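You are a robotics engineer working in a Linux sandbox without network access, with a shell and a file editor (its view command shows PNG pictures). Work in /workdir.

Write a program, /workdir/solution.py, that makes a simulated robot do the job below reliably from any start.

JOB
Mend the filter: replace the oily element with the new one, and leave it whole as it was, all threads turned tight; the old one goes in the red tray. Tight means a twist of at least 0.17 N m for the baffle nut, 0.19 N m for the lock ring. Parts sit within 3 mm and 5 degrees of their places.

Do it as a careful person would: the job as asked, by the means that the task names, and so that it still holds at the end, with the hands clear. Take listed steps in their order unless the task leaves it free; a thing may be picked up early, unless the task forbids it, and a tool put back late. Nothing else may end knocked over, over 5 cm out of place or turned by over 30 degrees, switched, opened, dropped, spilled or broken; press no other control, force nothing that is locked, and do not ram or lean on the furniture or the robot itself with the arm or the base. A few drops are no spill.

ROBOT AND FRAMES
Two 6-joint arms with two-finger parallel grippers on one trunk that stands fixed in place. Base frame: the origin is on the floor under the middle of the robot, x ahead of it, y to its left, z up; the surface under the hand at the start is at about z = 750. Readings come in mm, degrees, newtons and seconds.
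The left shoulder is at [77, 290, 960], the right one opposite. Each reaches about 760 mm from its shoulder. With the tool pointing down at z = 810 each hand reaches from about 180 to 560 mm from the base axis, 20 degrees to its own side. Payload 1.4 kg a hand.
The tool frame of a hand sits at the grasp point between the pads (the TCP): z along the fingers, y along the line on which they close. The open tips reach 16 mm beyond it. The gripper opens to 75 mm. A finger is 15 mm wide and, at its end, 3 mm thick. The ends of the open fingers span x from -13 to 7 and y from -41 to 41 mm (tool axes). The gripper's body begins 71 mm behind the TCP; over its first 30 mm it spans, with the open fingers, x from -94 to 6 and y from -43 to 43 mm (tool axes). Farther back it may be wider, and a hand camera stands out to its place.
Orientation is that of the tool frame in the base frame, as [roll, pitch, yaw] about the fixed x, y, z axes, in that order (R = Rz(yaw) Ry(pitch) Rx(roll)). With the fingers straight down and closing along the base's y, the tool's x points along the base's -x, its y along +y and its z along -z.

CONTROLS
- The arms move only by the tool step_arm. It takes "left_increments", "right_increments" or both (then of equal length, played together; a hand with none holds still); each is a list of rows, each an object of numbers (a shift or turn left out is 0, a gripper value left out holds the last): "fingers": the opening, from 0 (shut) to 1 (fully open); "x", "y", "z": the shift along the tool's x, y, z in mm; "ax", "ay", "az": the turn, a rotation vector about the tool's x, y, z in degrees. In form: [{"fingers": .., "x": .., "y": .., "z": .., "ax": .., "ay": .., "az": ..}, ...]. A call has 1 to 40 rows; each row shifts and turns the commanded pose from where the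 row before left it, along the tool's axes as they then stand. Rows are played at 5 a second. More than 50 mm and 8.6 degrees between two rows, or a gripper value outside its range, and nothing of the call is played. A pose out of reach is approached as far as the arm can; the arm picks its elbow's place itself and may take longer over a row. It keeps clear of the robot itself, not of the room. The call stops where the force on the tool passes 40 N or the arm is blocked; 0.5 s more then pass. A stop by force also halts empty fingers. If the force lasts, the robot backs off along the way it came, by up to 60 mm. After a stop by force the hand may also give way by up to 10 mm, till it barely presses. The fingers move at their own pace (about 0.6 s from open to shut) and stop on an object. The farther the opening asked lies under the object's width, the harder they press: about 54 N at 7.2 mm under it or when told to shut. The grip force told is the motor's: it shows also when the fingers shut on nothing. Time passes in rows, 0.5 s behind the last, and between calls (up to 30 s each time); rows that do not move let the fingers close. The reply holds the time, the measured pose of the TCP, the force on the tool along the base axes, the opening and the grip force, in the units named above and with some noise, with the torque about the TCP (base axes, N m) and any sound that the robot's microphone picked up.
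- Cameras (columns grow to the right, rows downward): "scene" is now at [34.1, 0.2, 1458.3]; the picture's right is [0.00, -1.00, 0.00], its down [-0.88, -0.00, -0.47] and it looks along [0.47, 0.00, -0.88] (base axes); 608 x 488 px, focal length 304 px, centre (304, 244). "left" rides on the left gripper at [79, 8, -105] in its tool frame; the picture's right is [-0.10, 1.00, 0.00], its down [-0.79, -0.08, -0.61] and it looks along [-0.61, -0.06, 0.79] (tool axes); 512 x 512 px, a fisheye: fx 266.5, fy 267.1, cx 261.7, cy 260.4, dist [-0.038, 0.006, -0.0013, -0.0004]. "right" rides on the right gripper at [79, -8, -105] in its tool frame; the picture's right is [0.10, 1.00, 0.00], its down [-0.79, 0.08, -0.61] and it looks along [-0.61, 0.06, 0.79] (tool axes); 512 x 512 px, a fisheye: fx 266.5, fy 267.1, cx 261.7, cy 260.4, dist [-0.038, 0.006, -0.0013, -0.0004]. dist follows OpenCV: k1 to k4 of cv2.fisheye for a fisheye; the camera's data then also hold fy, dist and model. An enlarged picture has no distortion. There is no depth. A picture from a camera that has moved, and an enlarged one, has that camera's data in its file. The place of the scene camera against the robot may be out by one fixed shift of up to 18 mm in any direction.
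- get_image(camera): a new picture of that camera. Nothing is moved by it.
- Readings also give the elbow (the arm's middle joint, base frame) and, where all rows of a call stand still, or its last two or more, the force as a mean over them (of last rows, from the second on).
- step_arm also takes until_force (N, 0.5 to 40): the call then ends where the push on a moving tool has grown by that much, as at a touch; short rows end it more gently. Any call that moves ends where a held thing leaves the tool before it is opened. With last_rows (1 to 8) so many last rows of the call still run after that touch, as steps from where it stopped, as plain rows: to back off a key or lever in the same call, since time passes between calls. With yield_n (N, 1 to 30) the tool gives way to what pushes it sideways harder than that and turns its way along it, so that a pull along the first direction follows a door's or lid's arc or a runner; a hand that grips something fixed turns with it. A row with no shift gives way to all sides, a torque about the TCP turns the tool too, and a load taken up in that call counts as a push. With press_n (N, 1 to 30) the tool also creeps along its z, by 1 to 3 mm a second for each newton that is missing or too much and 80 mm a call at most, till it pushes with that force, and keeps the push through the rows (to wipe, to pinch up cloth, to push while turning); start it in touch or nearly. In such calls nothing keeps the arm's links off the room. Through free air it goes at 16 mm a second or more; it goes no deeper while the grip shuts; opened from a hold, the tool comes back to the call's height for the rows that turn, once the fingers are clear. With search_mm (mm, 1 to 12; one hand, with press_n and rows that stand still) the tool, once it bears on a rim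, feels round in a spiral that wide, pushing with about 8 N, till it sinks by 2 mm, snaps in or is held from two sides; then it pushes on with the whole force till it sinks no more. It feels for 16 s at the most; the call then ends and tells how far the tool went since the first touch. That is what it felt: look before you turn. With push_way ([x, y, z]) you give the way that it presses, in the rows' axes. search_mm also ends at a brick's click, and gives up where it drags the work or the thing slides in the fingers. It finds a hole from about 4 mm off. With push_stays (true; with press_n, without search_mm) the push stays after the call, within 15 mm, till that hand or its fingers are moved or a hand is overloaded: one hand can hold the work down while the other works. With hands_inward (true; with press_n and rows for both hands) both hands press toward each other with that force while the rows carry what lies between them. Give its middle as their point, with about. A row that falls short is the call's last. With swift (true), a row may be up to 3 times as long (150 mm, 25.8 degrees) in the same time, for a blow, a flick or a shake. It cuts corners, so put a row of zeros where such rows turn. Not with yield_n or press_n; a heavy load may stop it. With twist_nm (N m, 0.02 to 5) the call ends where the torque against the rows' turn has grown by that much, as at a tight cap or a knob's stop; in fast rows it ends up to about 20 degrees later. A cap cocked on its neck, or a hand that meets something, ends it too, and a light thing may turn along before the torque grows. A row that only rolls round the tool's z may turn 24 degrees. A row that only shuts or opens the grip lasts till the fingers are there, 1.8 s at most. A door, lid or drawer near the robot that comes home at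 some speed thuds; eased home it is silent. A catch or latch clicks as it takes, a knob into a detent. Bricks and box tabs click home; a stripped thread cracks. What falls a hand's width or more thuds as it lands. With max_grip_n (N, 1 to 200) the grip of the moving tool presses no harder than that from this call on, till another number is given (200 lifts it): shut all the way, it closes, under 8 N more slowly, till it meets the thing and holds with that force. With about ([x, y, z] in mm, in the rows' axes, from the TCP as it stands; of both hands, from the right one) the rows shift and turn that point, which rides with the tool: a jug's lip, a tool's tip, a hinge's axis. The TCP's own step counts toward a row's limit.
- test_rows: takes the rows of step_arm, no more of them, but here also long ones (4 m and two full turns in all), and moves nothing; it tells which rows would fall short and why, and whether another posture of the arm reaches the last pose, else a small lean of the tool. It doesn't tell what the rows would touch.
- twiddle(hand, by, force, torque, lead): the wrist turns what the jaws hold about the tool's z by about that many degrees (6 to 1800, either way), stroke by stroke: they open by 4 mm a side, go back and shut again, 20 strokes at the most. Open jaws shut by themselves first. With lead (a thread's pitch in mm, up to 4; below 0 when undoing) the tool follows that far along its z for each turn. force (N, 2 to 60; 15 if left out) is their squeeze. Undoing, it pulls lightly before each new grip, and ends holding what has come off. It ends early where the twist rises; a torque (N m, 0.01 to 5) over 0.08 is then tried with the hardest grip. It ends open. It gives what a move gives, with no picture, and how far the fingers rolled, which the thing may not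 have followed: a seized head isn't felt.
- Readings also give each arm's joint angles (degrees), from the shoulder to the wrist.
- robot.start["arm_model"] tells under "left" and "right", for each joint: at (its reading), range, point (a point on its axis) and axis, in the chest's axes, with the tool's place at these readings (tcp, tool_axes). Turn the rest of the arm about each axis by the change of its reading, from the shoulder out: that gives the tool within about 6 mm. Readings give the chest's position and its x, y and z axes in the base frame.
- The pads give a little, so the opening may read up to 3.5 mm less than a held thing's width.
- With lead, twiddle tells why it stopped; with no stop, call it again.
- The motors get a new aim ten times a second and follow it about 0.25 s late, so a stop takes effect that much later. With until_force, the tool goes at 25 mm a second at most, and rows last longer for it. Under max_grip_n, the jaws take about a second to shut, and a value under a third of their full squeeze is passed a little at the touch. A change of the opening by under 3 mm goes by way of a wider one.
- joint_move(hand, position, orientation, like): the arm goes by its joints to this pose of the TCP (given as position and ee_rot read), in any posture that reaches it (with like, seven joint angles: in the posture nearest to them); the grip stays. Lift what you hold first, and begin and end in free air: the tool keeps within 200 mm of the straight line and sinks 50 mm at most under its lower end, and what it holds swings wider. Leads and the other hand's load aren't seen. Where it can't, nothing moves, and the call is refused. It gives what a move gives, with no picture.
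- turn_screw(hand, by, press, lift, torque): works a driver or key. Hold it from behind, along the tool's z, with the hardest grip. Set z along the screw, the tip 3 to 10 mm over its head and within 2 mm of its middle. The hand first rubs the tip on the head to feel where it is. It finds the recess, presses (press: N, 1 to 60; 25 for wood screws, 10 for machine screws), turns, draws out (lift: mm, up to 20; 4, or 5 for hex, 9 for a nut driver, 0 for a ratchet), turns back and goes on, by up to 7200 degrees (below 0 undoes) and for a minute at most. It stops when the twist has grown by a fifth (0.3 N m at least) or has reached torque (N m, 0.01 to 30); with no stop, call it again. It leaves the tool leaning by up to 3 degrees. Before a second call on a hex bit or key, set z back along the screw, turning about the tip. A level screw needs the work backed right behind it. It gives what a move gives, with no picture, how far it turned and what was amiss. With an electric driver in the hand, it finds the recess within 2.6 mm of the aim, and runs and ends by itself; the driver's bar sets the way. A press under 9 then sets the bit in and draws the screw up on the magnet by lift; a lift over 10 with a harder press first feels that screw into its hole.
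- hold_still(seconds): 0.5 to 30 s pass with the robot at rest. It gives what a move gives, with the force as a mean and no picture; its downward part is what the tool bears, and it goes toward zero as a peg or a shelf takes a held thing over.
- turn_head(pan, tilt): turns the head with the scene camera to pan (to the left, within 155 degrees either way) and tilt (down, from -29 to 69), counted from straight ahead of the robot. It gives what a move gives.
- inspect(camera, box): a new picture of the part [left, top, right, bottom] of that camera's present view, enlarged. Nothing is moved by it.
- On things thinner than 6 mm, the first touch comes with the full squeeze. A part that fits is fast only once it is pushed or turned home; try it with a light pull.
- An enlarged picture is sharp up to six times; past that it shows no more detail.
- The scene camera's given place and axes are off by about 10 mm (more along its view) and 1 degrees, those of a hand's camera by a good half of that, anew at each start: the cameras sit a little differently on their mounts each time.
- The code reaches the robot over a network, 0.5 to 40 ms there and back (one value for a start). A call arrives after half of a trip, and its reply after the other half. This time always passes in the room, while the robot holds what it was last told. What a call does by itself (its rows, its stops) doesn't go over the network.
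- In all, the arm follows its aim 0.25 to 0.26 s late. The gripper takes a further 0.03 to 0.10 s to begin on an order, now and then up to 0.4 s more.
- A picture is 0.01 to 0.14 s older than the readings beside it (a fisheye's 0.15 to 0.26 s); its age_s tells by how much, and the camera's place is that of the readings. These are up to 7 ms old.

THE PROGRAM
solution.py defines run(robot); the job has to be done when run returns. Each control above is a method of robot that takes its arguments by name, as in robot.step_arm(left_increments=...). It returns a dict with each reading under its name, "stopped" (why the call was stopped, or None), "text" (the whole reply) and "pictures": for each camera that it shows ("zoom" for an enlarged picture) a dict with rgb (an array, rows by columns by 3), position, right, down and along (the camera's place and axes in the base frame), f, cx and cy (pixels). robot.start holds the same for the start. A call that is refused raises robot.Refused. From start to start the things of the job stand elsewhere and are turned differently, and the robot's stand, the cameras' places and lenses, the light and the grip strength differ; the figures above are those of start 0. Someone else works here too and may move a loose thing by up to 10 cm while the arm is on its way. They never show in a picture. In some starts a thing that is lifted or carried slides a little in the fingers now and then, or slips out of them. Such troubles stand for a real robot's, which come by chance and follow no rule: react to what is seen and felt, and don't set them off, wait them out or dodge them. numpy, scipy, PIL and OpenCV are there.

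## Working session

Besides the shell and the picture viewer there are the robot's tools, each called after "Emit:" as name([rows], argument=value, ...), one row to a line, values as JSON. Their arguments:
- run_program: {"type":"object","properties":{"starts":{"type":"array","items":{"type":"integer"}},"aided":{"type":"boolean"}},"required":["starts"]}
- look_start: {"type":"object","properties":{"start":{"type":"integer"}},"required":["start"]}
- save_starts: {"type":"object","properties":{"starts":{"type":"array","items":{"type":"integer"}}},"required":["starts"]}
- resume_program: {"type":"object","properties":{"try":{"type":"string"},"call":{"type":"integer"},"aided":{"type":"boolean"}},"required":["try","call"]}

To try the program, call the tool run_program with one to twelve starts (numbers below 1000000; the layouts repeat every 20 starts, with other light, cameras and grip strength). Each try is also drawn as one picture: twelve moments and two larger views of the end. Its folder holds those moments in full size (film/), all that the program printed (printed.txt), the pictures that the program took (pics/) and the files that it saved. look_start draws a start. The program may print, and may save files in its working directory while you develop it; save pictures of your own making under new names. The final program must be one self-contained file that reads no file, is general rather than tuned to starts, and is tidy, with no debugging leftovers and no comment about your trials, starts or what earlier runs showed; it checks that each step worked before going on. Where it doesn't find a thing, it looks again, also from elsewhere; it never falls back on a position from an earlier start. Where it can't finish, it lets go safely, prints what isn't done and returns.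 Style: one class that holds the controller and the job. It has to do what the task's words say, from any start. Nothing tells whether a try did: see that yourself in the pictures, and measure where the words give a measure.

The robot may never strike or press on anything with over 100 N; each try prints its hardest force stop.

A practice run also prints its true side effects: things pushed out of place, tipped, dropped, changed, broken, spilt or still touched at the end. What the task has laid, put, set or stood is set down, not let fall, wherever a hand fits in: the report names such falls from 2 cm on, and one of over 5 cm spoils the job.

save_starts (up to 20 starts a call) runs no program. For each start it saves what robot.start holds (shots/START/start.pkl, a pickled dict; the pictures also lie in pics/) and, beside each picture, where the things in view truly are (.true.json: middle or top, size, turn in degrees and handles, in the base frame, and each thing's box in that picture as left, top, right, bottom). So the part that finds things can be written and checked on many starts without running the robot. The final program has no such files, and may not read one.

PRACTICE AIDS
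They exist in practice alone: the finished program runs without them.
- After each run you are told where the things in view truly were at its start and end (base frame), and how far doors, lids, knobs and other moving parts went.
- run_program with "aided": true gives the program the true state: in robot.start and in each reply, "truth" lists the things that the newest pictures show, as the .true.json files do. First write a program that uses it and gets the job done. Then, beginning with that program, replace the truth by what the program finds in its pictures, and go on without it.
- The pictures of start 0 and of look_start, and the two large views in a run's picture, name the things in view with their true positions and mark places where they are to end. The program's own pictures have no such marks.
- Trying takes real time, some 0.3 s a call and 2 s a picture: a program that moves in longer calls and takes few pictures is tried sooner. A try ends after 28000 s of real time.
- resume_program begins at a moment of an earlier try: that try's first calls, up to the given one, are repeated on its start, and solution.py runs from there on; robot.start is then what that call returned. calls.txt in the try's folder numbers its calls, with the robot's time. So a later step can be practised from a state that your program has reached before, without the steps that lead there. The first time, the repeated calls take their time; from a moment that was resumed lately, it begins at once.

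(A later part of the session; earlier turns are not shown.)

```bash
cd /workdir && cat ctl.py
```

```text
# ------------------------------------------------------- the things of the job
BOARD, STEEL, ALLOY, BRASS, CYAN = (100, 118, 130), (72, 73, 73), (130, 136, 140), (170, 130, 35), (50, 150, 215)
BLACK, ORANGE, CLEAR, FINGER = (48, 48, 50), (215, 115, 50), (190, 205, 205), (60, 60, 58)
RUBBER, STUD, RED = (62, 62, 64), (150, 150, 145), (175, 50, 50)
WHITE, BROWN, BLUE = (235, 235, 225), (92, 70, 44), (65, 95, 170)
GROUND = box(BOARD, -9, 0, 3000, 3000, sharp=0)
FLOOR = placed(frame(BOARD_Z * UP), [GROUND])
STUD_TOP, THREAD_LENGTH, TRAY_FLOOR = 106.7, 6.0, 4.0
HEXAGON = [(10 * np.sin(a), -10 * np.cos(a)) for a in np.radians(range(0, 360, 60))]
HEAD = [box(STEEL, 0, 10, 80, 60, fillet=1.7, sharp=0.6), box(ALLOY, 10, 39.6, 27.6, 27.6, fillet=2, sharp=0.6),
        tube(ALLOY, 39.6, 53.6, 26), tube(RUBBER, 53.6, 59.9, 17.7, fillet=1),
        tube(RUBBER, 59.9, 66.5, 8.2, fillet=0.8, sharp=0.5), tube(STUD, 66.5, STUD_TOP, 2.95, fillet=1, sharp=0.3)]
for port in (frame((0, 0, 24.9), (0, 90, 0)), frame((0, 0, 24.9), (0, -90, 0))):
    HEAD += [block(BRASS, 27.6, 40, HEXAGON, place=port, fillet=0.6, sharp=0.5),
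             tube(CYAN, 40, 47.9, 6.5, place=port, fillet=0.6, sharp=1.5)]
TRAY = [box(RED, 0, TRAY_FLOOR, 51, 38.5, sharp=0)]
for wall in (1, -1):
    TRAY += [box(RED, 0, 25, 45, 1.8, place=frame((0, 40.5 * wall, 0)), fillet=1.5),
             box(RED, 0, 25, 1.8, 32.5, place=frame((53 * wall, 0, 0)), fillet=1.5)]
    TRAY += [tube(RED, 0, 25, 10, 7, place=frame((45 * wall, 32.5 * end, 0)), sharp=0) for end in (1, -1)]

# Heights count from a part's foot, levels from the foot of the filter head. hold: height of the fingertips in a grasp;
# width: the opening then; seat: its level in the filter; gate: the level at which it first has to fit closely;
# light, firm: the squeezes (N) with which a threaded part is spun, and broken loose or pulled tight.
PARTS = {
    'head': dict(solids=HEAD, radius=85),
    'tray': dict(solids=TRAY, radius=68),
    'lock ring': dict(solids=[tube(BLACK, 0, 20, 29.5, 23.6, fillet=0.8, sharp=0.5)],
                      radius=29.5, height=20, hold=4, width=59, seat=44, pitch=2, light=15, firm=35),
    'bowl': dict(solids=[tube(ORANGE, 3, 47, 23.55, 21.5, fillet=0.1, sharp=1.5), tube(CLEAR, 0, 56.6, 20.9, sharp=0.3)],
                 radius=29.5, height=57, hold=49.5, width=41, seat=54, gate=94),
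    'baffle nut': dict(solids=[tube(BLACK, 0, 4, 7), tube(RUBBER, 4, 11.85, 12.1, 3.75)],
                       radius=12.3, height=12, hold=2, width=24, seat=94, gate=STUD_TOP, pitch=1, light=22, firm=60),
    'baffle': dict(solids=[tube(BLUE, 0, 8, 16.9, 3.65, fillet=0.5)], radius=17, height=8, hold=1.5, width=32.5, seat=86, gate=STUD_TOP),
    'oily element': dict(solids=[tube(BROWN, 0, 26, 13.9, 9.4)], radius=14, height=26, hold=12, width=27, seat=60, gate=66.5),
    'new element': dict(solids=[tube(WHITE, 0, 26, 13.9, 9.4)], radius=14, height=26, hold=12, width=27, seat=60, gate=66.5),
}
CARRYING_SQUEEZE = 25
TIGHT = 0.42  # N m as read at the wrist, which includes some 0.06 N m of the joints' friction
WORK_AREA = np.array([(130, -320), (740, 460)])
STANDING_SPREAD, TIPPED_SPREAD = (10, 10, 4, 0.5, 0.5, 6), (10, 10, 10, 15, 15, 1)
CELL = 2.0
MAP = np.stack(np.meshgrid(np.arange(100, 800, CELL), np.arange(-400, 520, CELL), [BOARD_Z], indexing='ij'), -1)[:, :, 0]


# ------------------------------------------------------------------ the arms
JOINTS = [0, 1, 3, 4, 5, 6]
FRICTION_LAG = np.array([0.22, 0.55, 0.42, 0.3, 0.28, 0.3])
GEAR_PLAY = np.array([0.2, 0, 0, 0, 0, 0])
ROCKING = np.array([0.35, 0.7, 0.6, -0.35, 0.35, 0.35])
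JOINT_PACE = np.array([4.0, 4, 4, 6, 6, 6])
REST = np.array([-25.0, -2, 97, 80, 90, 0])
BODY_FRONT, BODY_TOP = 180, 875  # the plate that bears the arms lies within this x and z
SPARE = 26  # mm by which the fingers open wider than a thing
LEANS = (12, 20, 0, 27, 33, -14)
PROBES = (0, 2, -2, 3.5, -3.5)  # mm along the camera's view, in which a held part's place is least sure
MOST_LEAN = 40  # beyond this the hand's body or camera would meet the board
SWINGS = (0, 25, -25, 50, -50, 75, -75, 100, -100)
# Stands from which the filter is sighted: swing of the heading, lean, distance back along the heading, and height.
VIEWPOINTS = ((0, 5, 40, 190), (0, 12, 0, 155), (70, 5, 0, 155), (20, 22, 70, 150), (-70, 5, 0, 155), (-25, 5, 50, 155))
HAND = [box(BLACK, -130, -71, 50, 43, place=frame((-44, 0, 0))), box(BLACK, -130, -82, 23, 33, place=frame((79, 0, 0)))]


def fingers(gap):
    """Both fingers in the tool frame."""
    solids = []
    for side in (1, -1):
        tip, knuckle, root = (oblong(back, front, *sorted((side * (gap / 2 + inner), side * (gap / 2 + outer))))
                              for back, front, inner, outer in ((-7.5, 5.4, 0, 2.97), (-28.9, 5.5, 0.42, 7.7), (-79.6, 6.3, 5.26, 27.5)))
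        solids += [block(FINGER, -11.3, 16, knuckle, tip, fillet=0.5), block(FINGER, -60, -11.3, root, knuckle, fillet=0.5)]
    return solids


def hand_pose(point, heading, lean):
    """The tool pointing down at a point, its camera looking along a heading; lean tips the fingers that way."""
    return frame(point, rot((0, 0, heading)) @ rot((0, 180 - lean, 0)))


def grasp_pose(point, heading, lean):
    """The tool with its pads on either side of an upright axis and its lowest tip at the height of a point on it."""
    pose = hand_pose((0, 0, 0), heading, lean)
    shift = carry(pose, (-1, 0, 11))
    shift[2] = carry(pose, [(5.4, 0, 16), (-7.5, 0, 16)])[:, 2].min()
    return frame(point - shift) @ pose


def raised(pose, height):
    return frame(height * UP) @ pose


def between(start, end, share):
    return frame(start[:3, 3] + share * (end[:3, 3] - start[:3, 3]), start[:3, :3] @ rot(share * rotvec(inv(start) @ end)))


def upright(pose):
    return frame(pose[:3, 3], rotvec(pose) * UP)


def is_hidden(camera, point):
    """Whether the plate that bears the arms may hide a point from a camera."""
    eye = camera[:3, 3]
    return eye[0] < BODY_FRONT - 10 and np.interp(BODY_FRONT - 10, (eye[0], point[0]), (eye[2], point[2])) < BODY_TOP


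def row_to(start, end):
    """The row that takes the tool from one pose to another."""
    step = inv(start) @ end
    return dict(zip(('x', 'y', 'z', 'ax', 'ay', 'az'), np.r_[step[:3, 3], rotvec(step)].round(1).tolist()))


def tilt_of(pose):
    return np.degrees(np.arccos(min(1.0, pose[2, 2])))


def is_tipped(pose):
    return tilt_of(pose) > 12


def forward(arm, angles):
    """Tool pose at some joint angles, and its change (mm, degrees) for a degree of each joint."""
    pose, axes, points = arm.chest, [], []
    for point, axis, change in zip(arm.points, arm.axes, angles - arm.zero):
        axes.append(pose[:3, :3] @ axis)
        points.append(carry(pose, point))
        turn = rot(axis * change)
        pose = pose @ frame(point - turn @ point, turn)
    pose = pose @ arm.tool
    return pose, np.vstack([np.radians(np.cross(axes, pose[:3, 3] - np.array(points))).T, np.transpose(axes)])


def true_pose(arm, angles):
    return arm.base @ forward(arm, angles + arm.offsets)[0]


def bearing(arm, point):
    """The heading from an arm's shoulder to a point."""
    away = point[:2] - carry(arm.base @ arm.chest, arm.points[0])[:2]
    return np.degrees(np.arctan2(away[1], away[0]))


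def solve(arm, pose, angles=None, margin=1.0):
    """Joint readings, near the given ones, that truly put the tool at a pose; None if it is out of reach."""
    goal = inv(arm.base) @ pose
    if angles is None:
        angles = np.array([bearing(arm, pose[:3, 3]) * arm.axes[0, 2], 30, 90, 55, 90, 0])
    for _ in range(20):
        now, jacobian = forward(arm, angles + arm.offsets)
        error = np.r_[goal[:3, 3] - now[:3, 3], rotvec(goal @ inv(now))]
        if abs(error).max() < 0.01:
            inside = np.all((angles > arm.limits[:, 0] + margin) & (angles < arm.limits[:, 1] - margin))
            return angles if inside and angles[2] > 10 + 2 * margin else None
        step = np.linalg.solve(jacobian.T @ jacobian + 1e-4 * np.eye(6), jacobian.T @ error)
        angles = angles + step * min(1, 25 / abs(step).max())
    return None


def sharpened(arm, pose, angles):
    """Joint readings, improved by the tool's reading, which has finer steps."""
    now, jacobian = forward(arm, angles)
    error = np.r_[pose[:3, 3] - now[:3, 3], rotvec(pose @ inv(now))]
    weights = np.repeat([1 / 0.1, 1 / 0.05], 3) ** 2
    return angles + np.linalg.solve(jacobian.T @ (jacobian * weights[:, None]) + np.eye(6) / 0.07 ** 2, jacobian.T @ (weights * error))


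class FilterJob:
    """Replaces the filter's element. A step that cannot be done raises RuntimeError."""

    def __init__(self, robot):
        self.robot, self.reading = robot, robot.start
        self.arms = {side: self.make_arm(side) for side in ('left', 'right')}
        self.things = {name: SimpleNamespace(name=name, on=None, pose=None, **part) for name, part in PARTS.items()}
        self.head, self.tray, self.ring, self.bowl, self.nut, self.baffle, self.old, self.new = self.things.values()
        for thing in (self.ring, self.bowl, self.nut, self.baffle, self.old):
            thing.on, thing.pose = 'head', frame(thing.seat * UP)
        self.room = self.board = self.worker = None

    def make_arm(self, side):
        model, lens = self.reading['arm_model'][side], self.reading['pictures'][side]
        arm = SimpleNamespace(
            side=side, lens={key: lens[key] for key in ('f', 'fy', 'cx', 'cy', 'dist')}, chest=frame(self.reading['chest position']),
            zero=np.array(model['at'])[JOINTS], limits=np.array(model['range'])[JOINTS],
            points=np.array(model['point'])[JOINTS], axes=unit(np.array(model['axis'])[JOINTS]),
            tool=frame(model['tcp'], Rotation.from_matrix(np.transpose(model['tool_axes'])).as_matrix()),
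            base=np.eye(4), offsets=np.zeros(6), play=np.zeros(6), calibrated=False, lean=LEANS[0],
            angles=np.array(self.reading[side + '_joint angles'])[JOINTS])
        arm.aim, arm.command = arm.angles, self.read_pose(arm)
        arm.mount = inv(self.read_pose(arm)) @ camera_pose(lens)
        return arm

    # ------------------------------------------------------------- readings
    def call(self, name, **arguments):
        try:
            reply = getattr(self.robot, name)(**arguments)
        except self.robot.Refused as refusal:
            raise RuntimeError(f'the robot refused {name} ({refusal})') from refusal
        if 'left_position' in reply:
            self.reading = reply
            for arm in self.arms.values():
                angles = sharpened(arm, self.read_pose(arm), np.array(reply[arm.side + '_joint angles'])[JOINTS])
                arm.play = np.clip(arm.play + angles - arm.angles, -GEAR_PLAY, GEAR_PLAY)
                arm.angles = angles
        return reply

    def read_pose(self, arm):
        turn = Rotation.from_euler('xyz', self.reading[arm.side + '_ee_rot'], degrees=True).as_matrix()
        return frame(self.reading[arm.side + '_position'], turn)

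    def tool(self, arm):
        return true_pose(arm, arm.angles - arm.play)

    def gap(self, arm):
        return self.reading[arm.side + '_finger_gap']

    def twist(self, arm):
        """The clockwise twist that the hand puts on what it holds."""
        return self.reading[arm.side + '_wrist_torque'][2]

    # ------------------------------------------------------ where things are
    def where(self, thing):
        """A thing's pose in the room. It is kept in the frame of the hand or the thing that bears it."""
        if thing.on is None:
            return thing.pose
        return (self.tool(self.arms[thing.on]) if thing.on in self.arms else self.where(self.things[thing.on])) @ thing.pose

    def is_at(self, thing, pose):
        """Notes a thing's pose in the room."""
        thing.pose = np.eye(4)
        thing.pose = inv(self.where(thing)) @ pose

    def under(self, thing, point):
        """The filter head or the tray, if its plate or floor lies under a thing at a point; else None."""
        for other in (self.head, self.tray):
            if other is not thing and other.pose is not None:
                if distance_to(placed(other.pose, other.solids)[0], [(*point[:2], other.pose[2, 3] + 2)]) < 0:
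                    return other
        return None

    def borne_by(self, name):
        return [thing for thing in self.things.values() if thing.on == name]

    def body(self, thing, without=None):
        """The solids of a thing and of all that it bears, in its own frame."""
        borne = [placed(other.pose, self.body(other, without)) for other in self.borne_by(thing.name) if other is not without]
        return sum(borne, thing.solids)

    def standing(self, without=None):
        """The solids of all that is not in a hand."""
        loose = [thing for thing in self.borne_by(None) if thing.pose is not None and thing is not without]
        return sum((placed(thing.pose, self.body(thing, without)) for thing in loose), [])

    def load(self, arm, without=None):
        """The solids of what a hand holds, in the tool frame."""
        return sum((placed(thing.pose, self.body(thing)) for thing in self.borne_by(arm.side) if thing is not without), [])

    def view(self, picture, thing, arm=None):
        """What a fit needs: the picture, the thing's solids, and those of all else that may show."""
        solids, others = self.body(thing), self.standing(thing)
        if thing.on is None:
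            solids = solids + [GROUND]
        else:
            others = others + FLOOR
        if arm:
            others = others + placed(self.tool(arm), fingers(self.gap(arm)) + self.load(arm, thing))
        return picture, solids, others

    # --------------------------------------------------------------- motion
    def step(self, arm, rows, **options):
        """Plays some rows. Tells why the hand fell short, if it did."""
        reply = self.call('step_arm', **{arm.side + '_increments': rows}, **options)
        reason = reply['stopped'] or ('out of reach' if 'out of reach' in reply['text'] else None)
        if reason:
            self.take_over(arm)
        return reason

    def play(self, arm, aims):
        """Plays one row for each set of joint aims, and more where they lie far apart."""
        rows = []
        for aim in aims:
            start, end = arm.command, forward(arm, aim)[0]
            count = int(max(np.linalg.norm(end[:3, 3] - start[:3, 3]) / 48, np.linalg.norm(rotvec(inv(start) @ end)) / 8.3)) + 1
            for i in range(count):
                rows.append(row_to(arm.command, between(start, end, (i + 1) / count)))
                arm.command = arm.command @ frame(*np.reshape(list(rows[-1].values()), (2, 3)))
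        arm.aim = aims[-1]
        for first in range(0, len(rows), 40):
            reason = self.step(arm, rows[first:first + 40])
            if reason:
                raise RuntimeError(f'the {arm.side} hand fell short ({reason})')
        for thing in self.borne_by(arm.side):
            if self.gap(arm) < thing.width - 6:
                raise RuntimeError(f'the {thing.name} has slipped from the fingers')

    def take_over(self, arm):
        """After a stop the commanded pose is not known exactly: sets it to the present reading."""
        arm.aim, arm.command = arm.angles, self.read_pose(arm)
        with suppress(RuntimeError):
            self.call('joint_move', hand=arm.side, position=self.reading[arm.side + '_position'],
                      orientation=self.reading[arm.side + '_ee_rot'], like=self.reading[arm.side + '_joint angles'])

    def drive(self, arm, path):
        """Takes the links through some joint angles. Each joint's aim is put ahead by its friction and play."""
        links, aims, lag = arm.angles - arm.play, [], FRICTION_LAG + GEAR_PLAY
        lead = np.clip(arm.aim - links, -lag, lag)
        for ahead in path:
            way = np.where(abs(ahead - links) > 0.04, np.sign(ahead - links), 0)
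            lead, links = np.where(way, way * lag, lead), np.where(way, ahead, links)
            aims.append(links + lead)
        self.play(arm, aims + aims[-1:])

    def follow(self, arm, poses):
        path = [arm.angles]
        for pose in poses:
            path.append(solve(arm, pose, path[-1]))
            if path[-1] is None:
                raise RuntimeError(f'the {arm.side} hand cannot reach {pose[:3, 3].round()}')
        self.drive(arm, path[1:])

    def move(self, arm, pose, pace):
        """A straight move at about pace mm a row."""
        start = self.tool(arm)
        count = int(max(np.linalg.norm(pose[:3, 3] - start[:3, 3]) / pace, np.linalg.norm(rotvec(inv(start) @ pose)) / 6)) + 1
        self.follow(arm, [between(start, pose, (i + 1) / count) for i in range(count)])

    def lift(self, arm, rise):
        """Raises the hand straight up by as much of a rise as the arm allows."""
        pose = self.tool(arm)
        for height in np.arange(rise, 0, -4):
            if solve(arm, raised(pose, height), arm.angles, 1.5) is not None:
                return self.move(arm, raised(pose, height), 6)

    def settle(self, arm, pose):
        """Rocks the joints about a pose, less and less, so that they come to rest in the middle of their friction."""
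        middle = solve(arm, pose, arm.angles)
        swings = [(-1) ** i * size * ROCKING for i, size in enumerate((1.7, 1.55, 1.4, 1.3, 1.2, 1.1, 1.0, 0.9, 0.8, 0.6, 0))]
        if middle is not None and self.admits(arm, [middle + swing for swing in swings], 2):
            self.play(arm, [middle + swing for swing in swings for _ in range(2)])
        else:
            self.move(arm, pose, 2)

    def open_to(self, arm, gap):
        for _ in range(3):
            if not self.step(arm, [{'fingers': float(min(gap / 75.8, 1))}]):
                return

    def grip(self, arm, thing, squeeze):
        """Shuts the fingers and tells whether they have met the thing."""
        self.step(arm, [{'fingers': 0.0}], max_grip_n=squeeze)
        return abs(self.gap(arm) - thing.width) < 3

    # ------------------------------------------------------------- planning
    def clearance(self, solids, poses, without=None):
        """How near the hand, with some solids on it, comes to the things around at any of some poses."""
        outline = np.vstack([lattice(solid) for solid in HAND + solids])
        points = np.vstack([carry(pose, outline) for pose in poses])
        return min((distance_to(solid, points) for solid in self.standing(without)), default=99.0)

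    def admits(self, arm, path, margin=0):
        """Whether the robot lets an arm take some joint angles in turn, with a margin (mm) toward its own body."""
        outline = np.vstack([lattice(solid) for solid in HAND])
        poses = [frame((-margin, 0, 0)) @ forward(arm, angles)[0] for angles in path[::-(len(path) // 40 + 1)][::-1]]
        if all(carry(pose, outline)[:, 0].min() > BODY_FRONT for pose in poses):
            return True
        text = self.call('test_rows', **{arm.side + '_increments': list(map(row_to, [arm.command] + poses, poses))})['text']
        yet_to_leave = any(other is not arm and not self.is_resting(other) for other in self.arms.values())
        return 'short' not in text or ('other arm' in text and yet_to_leave)

    def reaches(self, arm, poses):
        path = [solve(arm, pose, margin=3) for pose in poses]
        return all(angles is not None for angles in path) and self.admits(arm, path, 6)

    def route(self, arm, goal):
        """Joint angles that lead to some others, as low as will clear all things."""
        ends = [arm.angles - arm.play, goal]
        poses = [true_pose(arm, angles) for angles in ends]
        solids = fingers(self.gap(arm)) + self.load(arm)
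        needed = min(20, self.clearance(solids, poses) - 2)
        for level in np.arange(min(pose[2, 3] for pose in poses), BOARD_Z + 280, 20):
            corners = [self.above(arm, angles, level) for angles in ends]
            path = [ends[0]]
            for corner in corners + [goal]:
                count = int(np.ceil((abs(corner - path[-1]) / JOINT_PACE).max()))
                if count:
                    path += list(np.linspace(path[-1], corner, count + 1)[1:]) + [corner]
            if self.clearance(solids, [true_pose(arm, angles) for angles in path]) > needed and self.admits(arm, path):
                return path
        raise RuntimeError(f'the {arm.side} hand has no clear way')

    def above(self, arm, angles, level):
        """Joint angles that lift the tool to a level, drawn in toward the shoulder as far as that takes."""
        pose = true_pose(arm, angles)
        inward = -rot((0, 0, bearing(arm, pose[:3, 3])))[:, 0]
        for drawn in range(0, 160, 15) if level > pose[2, 3] + 1 else ():
            lifted = solve(arm, frame(drawn * inward + (level - pose[2, 3]) * UP) @ pose, angles, 2)
            if lifted is not None:
                return lifted
        return angles

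    def travel(self, arm, pose):
        goal = solve(arm, pose)
        if goal is None:
            raise RuntimeError(f'the {arm.side} hand cannot reach {pose[:3, 3].round()}')
        self.drive(arm, self.route(arm, goal))

    def rest(self, arm):
        """Swings an arm out to its own side, clear of the work and of the scene camera's view."""
        if not self.is_resting(arm):
            self.drive(arm, self.route(arm, REST))

    def is_resting(self, arm):
        return abs(arm.angles - REST).max() < 3

    def in_filter(self, point):
        return np.linalg.norm(point[:2] - self.head.pose[:2, 3]) < 10

    def lift_for(self, thing, foot):
        """How far a thing that stands at a point is lifted to come free, and the open hand to be clear of it."""
        return BOARD_Z + STUD_TOP + 26 - foot[2] if self.in_filter(foot) else thing.height - thing.hold + 32

    def heading_for(self, arm, thing, foot, lean):
        """A heading at which a hand has room to grasp a thing that stands at a point, and to lift it; or None."""
        best, most = None, 4
        for swing in SWINGS:
            heading = bearing(arm, foot) + swing
            pose = grasp_pose(foot + thing.hold * UP, heading, lean)
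            if most < 15 and self.reaches(arm, [raised(pose, self.lift_for(thing, foot)), pose]):
                room = self.clearance(fingers(thing.width + SPARE), [raised(pose, 4)], self.head if self.in_filter(foot) else thing)
                if room > most:
                    best, most = heading, room
        return best

    def stance(self, thing, feet):
        """The handiest arm and lean with which a thing can be held at each of some points; or None."""
        options = [(arm, lean) for arm in self.arms.values() for lean in LEANS]
        for arm, lean in sorted(options, key=lambda option: abs(option[1] - LEANS[0]) + 16 * (not option[0].calibrated)):
            if all(self.heading_for(arm, thing, foot, lean) is not None for foot in feet):
                return arm, lean
        return None

    def free_spots(self, thing):
        """Places on bare board where a thing can be put by, the best first."""
        apart = np.min([np.linalg.norm(MAP - other.pose[:3, 3], axis=-1) - other.radius - thing.radius
                        for other in self.borne_by(None) if other is not thing and other.pose is not None], 0)
        room, shoulder = self.room - thing.radius, carry(self.worker.chest, self.worker.points[0])
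        cost = np.linalg.norm(MAP - self.head.pose[:3, 3], axis=-1) - 4 * np.minimum(room, 25) - 3 * np.minimum(apart, 60)
        cost += np.maximum(abs(np.linalg.norm((MAP - shoulder)[..., :2], axis=-1) - 350), 80)
        cost += 2 * np.maximum(BODY_FRONT + 120 - MAP[..., 0], 0)
        cost[(room < 6) | (apart < 30)] = np.inf
        while np.isfinite(cost.min()):
            spot = MAP[np.unravel_index(cost.argmin(), cost.shape)]
            yield spot
            cost[np.linalg.norm(MAP - spot, axis=-1) < 35] = np.inf
```

```bash
cd /workdir && cat see.py
```

```text
    # ------------------------------------------------------------- pictures
    def zoom(self, arm, point, half_width):
        """An enlarged picture from a hand's camera that covers so many mm on either side of a point."""
        self.call('hold_still', seconds=0.5)
        camera, lens = self.tool(arm) @ arm.mount, arm.lens
        corners = carry(inv(camera), point) + half_width * np.array([(1, 0, 0), (-1, 0, 0), (0, 1, 0), (0, -1, 0)])
        off_axis = np.hypot(corners[:, 0], corners[:, 1])
        angle = np.arctan2(off_axis, corners[:, 2])
        bent = angle * np.polyval(np.r_[lens['dist'][::-1], 1], angle ** 2)
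        pixels = corners[:, :2] * (bent / off_axis)[:, None] * [lens['f'], lens['fy']] + [lens['cx'], lens['cy']]
        window = np.clip(np.r_[pixels.min(0), pixels.max(0)], 0, [470, 470, 511, 511])
        window[2:] = np.maximum(window[2:], window[:2] + 40)
        picture = self.call('inspect', camera=arm.side, box=[int(edge) for edge in window])['pictures']['zoom']
        return dict(picture, pose=self.tool(arm) @ arm.mount)

    def scene_zoom(self, low, high):
        """An enlarged picture from the scene camera of the board's plane between two corners."""
        whole = self.call('get_image', camera='scene')['pictures']['scene']
        corners = [(x, y, BOARD_Z) for x in (low[0], high[0]) for y in (low[1], high[1])]
        pixels = np.clip(pixels_of(whole, carry(inv(camera_pose(whole)), corners)), 0, np.array(whole['rgb'].shape[1::-1]) - 1)
        picture = self.call('inspect', camera='scene', box=[int(edge) for edge in np.r_[pixels.min(0), pixels.max(0)]])['pictures']['zoom']
        return dict(picture, pose=camera_pose(picture))

    def overview(self, pan=10):
        for arm in self.arms.values():
            self.rest(arm)
        self.call('turn_head', pan=pan, tilt=58)
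        return self.scene_zoom(*WORK_AREA)

    def attitudes(self, thing):
        """The ways in which a thing may stand, as far as they look different."""
        return [frame(turn=(0, 0, yaw)) for yaw in (range(0, 180, 15) if thing.name in ('head', 'tray') else [0])]

    def tumbles(self, thing):
        """The ways in which a part may lie after a fall: off the board's level, leaning, or on its side."""
        turns = [rot(yaw * UP) @ rot((0, tilt, 0)) for tilt in (25, 55, 90) for yaw in range(0, 360, 30 if tilt > 30 else 60)]
        return [frame(10 * UP), frame(-9 * UP)] + [lying(self.body(thing), turn) for turn in turns]

    def spot(self, thing, picture):
        """Looks all over an overview for a thing, and at the likely places more closely. Tells whether it is found."""
        if thing is self.head:
            top = placed(self.ring.pose, self.ring.solids) + placed(self.bowl.pose, self.bowl.solids)
            places = scan((picture, top, FLOOR), *WORK_AREA, [np.eye(4)])
        else:
            places = scan(self.view(picture, thing), *WORK_AREA, self.attitudes(thing), 8, self.board)
        best, most = None, 0.55
        for place in [place for place in places if self.may_stand(thing, place[:3, 3] + 3 * UP)][:4]:
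            middle = place[:3, 3]
            view = self.view(self.scene_zoom(middle - thing.radius - 45, middle + thing.radius + 45), thing)
            pose, quality = match(view, [frame(middle) @ attitude for attitude in self.attitudes(thing)], 15, (10, 10, 0.05, 0.01, 0.01, 8))
            quality = max(quality, refine([view], pose, (20, 20, 20, 2, 2, 8))[1])
            self.note('spot', thing.name, pose, quality)
            if quality > most:
                best, most = pose, quality
            if most > (0.65 if thing is self.tray else 0.75):
                break
        if best is not None:
            thing.pose = best
        return best is not None

    def may_stand(self, thing, point):
        """Whether a point is on the board, and taken by no other thing."""
        others = [other for other in self.borne_by(None) if other is not thing and other.pose is not None]
        if any(distance_to(solid, [point]) < 0 for other in others for solid in placed(other.pose, other.solids)):
            return False
        return self.board is None or cv2.pointPolygonTest(self.board, (float(point[0]), float(point[1])), True) > -25

    def map_board(self, picture):
        """Finds the board's outline, and for each spot on it how far bare board reaches all round."""
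        pixels = pixels_of(picture, carry(inv(picture['pose']), MAP)).astype(np.float32)
        tones = np.log(cv2.remap(picture['rgb'], pixels, None, cv2.INTER_LINEAR) + 12.0) @ TONES.T
        around = abs(np.linalg.norm(MAP - self.head.pose[:3, 3], axis=-1) - 125) < 20
        tones = cv2.GaussianBlur(tones - np.median(tones[around], 0), (0, 0), 1.0)
        relief = np.linalg.norm(tones - cv2.GaussianBlur(tones, (0, 0), 2.5), axis=-1)
        bare = (np.linalg.norm(tones[..., 1:], axis=-1) < 0.13) & (abs(tones[..., 0]) < 0.5) & (relief < 0.035)
        count, patches = cv2.connectedComponents(cv2.morphologyEx(bare.astype(np.uint8), cv2.MORPH_OPEN, np.ones((5, 5))), connectivity=4)
        shares = np.bincount(patches[around], minlength=count) / around.sum()
        bare = (patches > 0) & (shares[patches] > 0.08)
        if bare.any():
            self.room = CELL * cv2.distanceTransform(np.pad(bare, 1).astype(np.uint8), cv2.DIST_L2, 5)[1:-1, 1:-1]
            self.board = cv2.convexHull(MAP[bare][:, :2].astype(np.float32))

    def survey(self):
        """Finds the filter, the tray and the new element with the scene camera."""
        for pan in (10, 30, -15):
            picture = self.overview(pan)
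            if self.head.pose is not None or self.spot(self.head, picture):
                if self.room is None:
                    self.map_board(picture)
                if all([thing.pose is not None or self.spot(thing, picture) for thing in (self.tray, self.new)]) and self.room is not None:
                    return
        if self.head.pose is None or self.room is None:
            raise RuntimeError('the filter on its board was not found')

    # ---------------------------------------------------------- calibration
    def viewpoint(self, arm, point, swing, lean, back, height):
        """A pose near the one asked from which a hand's camera sees a point, drawn back or put forward as the arm needs."""
        for share in (*np.arange(0, 2.1, 0.25), -0.4, -0.8, -1.2, -1.6):
            heading = bearing(arm, point) + swing * max(0.2, 1 - 0.6 * abs(share))
            pose = hand_pose(point + height * UP - (back + 100 * share) * rot((0, 0, heading))[:, 0], heading, lean + 12 * np.clip(share, -0.4, 1))
            if not is_hidden(pose @ arm.mount, point) and self.clearance(fingers(75), [pose]) > 15 and self.reaches(arm, [pose]):
                return pose
        return None

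    def find_mount(self, arm):
        """Finds where the camera truly sits on the hand, from how it sees the fingers."""
        spread, camera, views = (4, 4, 8, 0.35, 0.35, 0.35), self.tool(arm) @ arm.mount, []
        for gap in (25, 62):
            self.open_to(arm, gap)
            picture = self.zoom(arm, carry(self.tool(arm), (0, 0, 4)), 50)
            views.append((dict(picture, pose=camera), placed(inv(arm.mount), fingers(self.gap(arm))), FLOOR))
        guesses = [search(views[0], [camera @ frame(depth * UP)], 13, level=False)[0][1] for depth in range(-18, 19, 4)]
        fits = [refine(views, guess, spread, (10, 6, 4), camera) for guess in guesses]
        pose, quality = refine(views, max(fits, key=lambda fit: fit[1])[0], spread, (4, 2.5, 2.5), camera)
        self.note('mount', arm.side, inv(pose) @ camera, quality)
        if quality > 0.65:
            arm.mount = arm.mount @ inv(pose) @ camera
        return quality > 0.65

    def calibrate(self, arm):
        """Learns where a hand and its camera truly are, from its fingers and from sights of the filter."""
        away = np.linalg.norm(MAP - self.head.pose[:3, 3], axis=-1)
        spots = MAP.reshape(-1, 3)[np.argsort((away / 8 - self.room).ravel())[:4000:500]]
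        for spot in spots:
            pose = self.viewpoint(arm, spot, 0, 5, 110, 175)
            if pose is not None:
                self.travel(arm, pose)
                if self.find_mount(arm):
                    break
        else:
            raise RuntimeError(f'the {arm.side} camera does not show the fingers clearly')
        self.open_to(arm, 75)
        sights = []
        for stand in VIEWPOINTS:
            pose = self.viewpoint(arm, self.head.pose[:3, 3], *stand)
            if pose is not None:
                self.travel(arm, pose)
                view = self.view(self.zoom(arm, carry(self.head.pose, 30 * UP), 105 if len(sights) > 1 else 130), self.head, arm)
                pose, quality = self.fit_head(view, 50 if not sights else 20 if len(sights) < 3 else 8)
                self.note('sight', arm.side, inv(self.head.pose) @ pose, quality)
                if quality > 0.5:
                    sights.append((arm.angles - arm.play, inv(self.tool(arm)) @ pose))
                    self.fit_arm(arm, sights)
        if len(sights) < 3:
            raise RuntimeError(f'the {arm.side} camera does not show the filter clearly')
        arm.calibrated = True
        for other in self.arms.values():
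            if not other.calibrated:
                other.base = frame(self.head.pose[:3, 3] - carry(inv(arm.base), self.head.pose[:3, 3]))

    def call_in(self, arm):
        """Gives an arm the room to work, and calibrates it the first time."""
        for other in self.arms.values():
            if other is not arm:
                self.rest(other)
        if not arm.calibrated:
            self.calibrate(arm)

    def fit_head(self, view, reach):
        """The filter's pose in a picture, if it shows within reach mm of where it is expected."""
        yaws, heights = ((-6, 0, 6), (-12, 0, 12)) if reach > 15 else ((0,), (0,))
        guesses = [raised(self.head.pose @ frame(turn=yaw * UP), height) for yaw in yaws for height in heights]
        fits = [refine([view], guess, (20, 20, 20, 4, 4, 6), (14, 10, 6, 4, 2.5, 2.5)) for _, guess in search(view, guesses, reach, False)[:3]]
        return max(fits, key=lambda fit: fit[1], default=(self.head.pose, 0.0))

    def fit_arm(self, arm, sights):
        """Fits the arm's joint offsets and place to sights of the filter: (joint angles, filter in the tool frame)."""
        middle, shoulder = frame(80 * UP), frame(carry(arm.chest, arm.points[0]))

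        def misfit(values):
            arm.offsets, arm.base = values[:6], shoulder @ frame(values[6:9], values[9:]) @ inv(shoulder)
            errors = [inv(self.head.pose @ middle) @ true_pose(arm, angles) @ head @ middle for angles, head in sights]
            errors = [np.r_[error[:3, 3] / 0.5, rotvec(error) / 0.15] for error in errors]
            return np.r_[np.ravel(errors), values / np.repeat([2.5, 2.5, 25, 0.7], 3)]

        misfit(least_squares(misfit, np.zeros(12), loss='soft_l1').x)

    # ------------------------------------------------- close looks at things
    def see_filter(self, arm, level):
        """Takes a picture of the filter about a level, and shifts the arm's model so that it agrees with it."""
        picture = self.zoom(arm, carry(self.head.pose, level * UP), 75)
        view = self.view(picture, self.head, arm)
        pose, quality = refine([view], self.head.pose, (3, 3, 1.5, 0.03, 0.03, 0.3))
        if quality < 0.45:
            pose, quality = self.fit_head(view, 20)
        self.note('filter', arm.side, inv(self.head.pose) @ pose, quality)
        if quality < 0.4:
            raise RuntimeError('the filter is not where it was')
        shift = frame(carry(self.head.pose, level * UP) - carry(pose, level * UP))
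        arm.base, picture['pose'] = shift @ arm.base, shift @ picture['pose']
        return picture

    def see_in_filter(self, arm, thing):
        """Measures how a part sits in the filter. Tells whether it is there."""
        picture = self.see_filter(arm, min(70, thing.seat))
        view = self.view(picture, thing, arm)
        guesses = [self.head.pose @ frame((thing.seat + rise) * UP) for rise in range(0, 13, 3)]
        pose, quality = max((refine([view], guess, (0.1, 0.1, 3, 1, 1, 1), (6, 4, 2.5, 2.5)) for guess in guesses), key=lambda fit: fit[1])
        self.note('level', thing.name, inv(self.head.pose) @ pose, quality)
        found = quality > 0.45 or refine([view], pose, (1, 1, 1, 2, 2, 1), (6, 4, 2.5, 2.5))[1] > 0.6
        if found:
            self.is_at(thing, pose)
        return found

    def see_standing(self, arm, thing):
        """Measures where a thing stands that is expected near its last place. Tells whether it is there.

        Its distance is told partly by its size in the picture and partly by the height of what it stands on.
        """
        expected, stand = self.where(thing), self.tool(arm)
        hidden = is_hidden(stand @ arm.mount, expected[:3, 3] - (thing.radius, 0, 0))
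        if hidden:
            self.travel(arm, frame((BODY_FRONT - (stand @ arm.mount)[0, 3], 0, 0)) @ stand)
        view = self.view(self.zoom(arm, carry(expected, 10 * UP), thing.radius + 40), thing, arm)
        if hidden:
            self.travel(arm, stand)
        pose, quality = match(view, [expected], 25, TIPPED_SPREAD if is_tipped(expected) else STANDING_SPREAD)
        self.note('stands', thing.name, pose, quality)
        ground = self.under(thing, pose[:3, 3])
        ray, rise = pose[:3, 3] - view[0]['pose'][:3, 3], pose[2, 3] - BOARD_Z - (ground.solids[0].high if ground else 0)
        if not is_tipped(pose):
            pose = frame(ray * (np.clip(0.6 * rise, -1.5, 2) - rise) / ray[2] * (rise > -5)) @ upright(pose)
        if quality > 0.5:
            self.is_at(thing, pose)
        return quality > 0.5

    def see_held(self, arm, thing, picture=None):
        """Measures how a thing sits in the fingers."""
        expected = self.where(thing)
        picture = picture or self.zoom(arm, carry(expected, thing.height / 2 * UP), thing.radius + 25)
        view = self.view(picture, thing, arm)
        pose, quality = refine([view], expected, (2, 2, 0.3, 6, 6, 1))
        if quality < 0.6:
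            pose, quality = max((pose, quality), match(view, [expected], 12, (4, 4, 4, 10, 10, 1), False), key=lambda fit: fit[1])
        self.note('held', thing.name, inv(expected) @ pose, quality)
        if quality > 0.4:
            self.is_at(thing, pose)

    def hunt(self, arm, thing):
        """Looks for a thing about its last place, then from the scene camera, then with the hand all over the board."""
        if thing.pose is not None and any(self.look_about(arm, thing, thing.pose[:3, 3] * [1, 1, 0] + BOARD_Z * UP, swing) for swing in (0, 50)):
            return
        if self.spot(thing, self.overview()):
            return
        for point in MAP[::70, ::70].reshape(-1, 3):
            if self.may_stand(thing, point + 70 * UP) and self.look_about(arm, thing, point, 0):
                return
        raise LookupError(f'the {thing.name} was not found')

    def look_about(self, arm, thing, point, swing):
        """Looks for a thing on the board round a point with a hand's camera. Tells whether it is found."""
        pose = self.viewpoint(arm, point, swing, 5, 60, 200)
        if pose is None:
            return False
        self.travel(arm, pose)
        view = self.view(self.zoom(arm, point, 170), thing, arm)
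        for attitudes, spread in [(self.attitudes(thing), STANDING_SPREAD)] + [(self.tumbles(thing), TIPPED_SPREAD)] * (thing is not self.tray):
            fits = [refine([view], place, spread, (14, 10, 6, 4, 2.5, 2.5)) for place in scan(view, point - 140, point + 140, attitudes, 8)]
            fits = [fit for fit in fits if self.may_stand(thing, carry(fit[0], 6 * UP))]
            pose, quality = max(fits, key=lambda fit: fit[1], default=(None, 0))
            self.note('about', thing.name, pose, quality)
            if quality > 0.68:
                thing.pose = pose if is_tipped(pose) else upright(pose)
                return True
        return False
```

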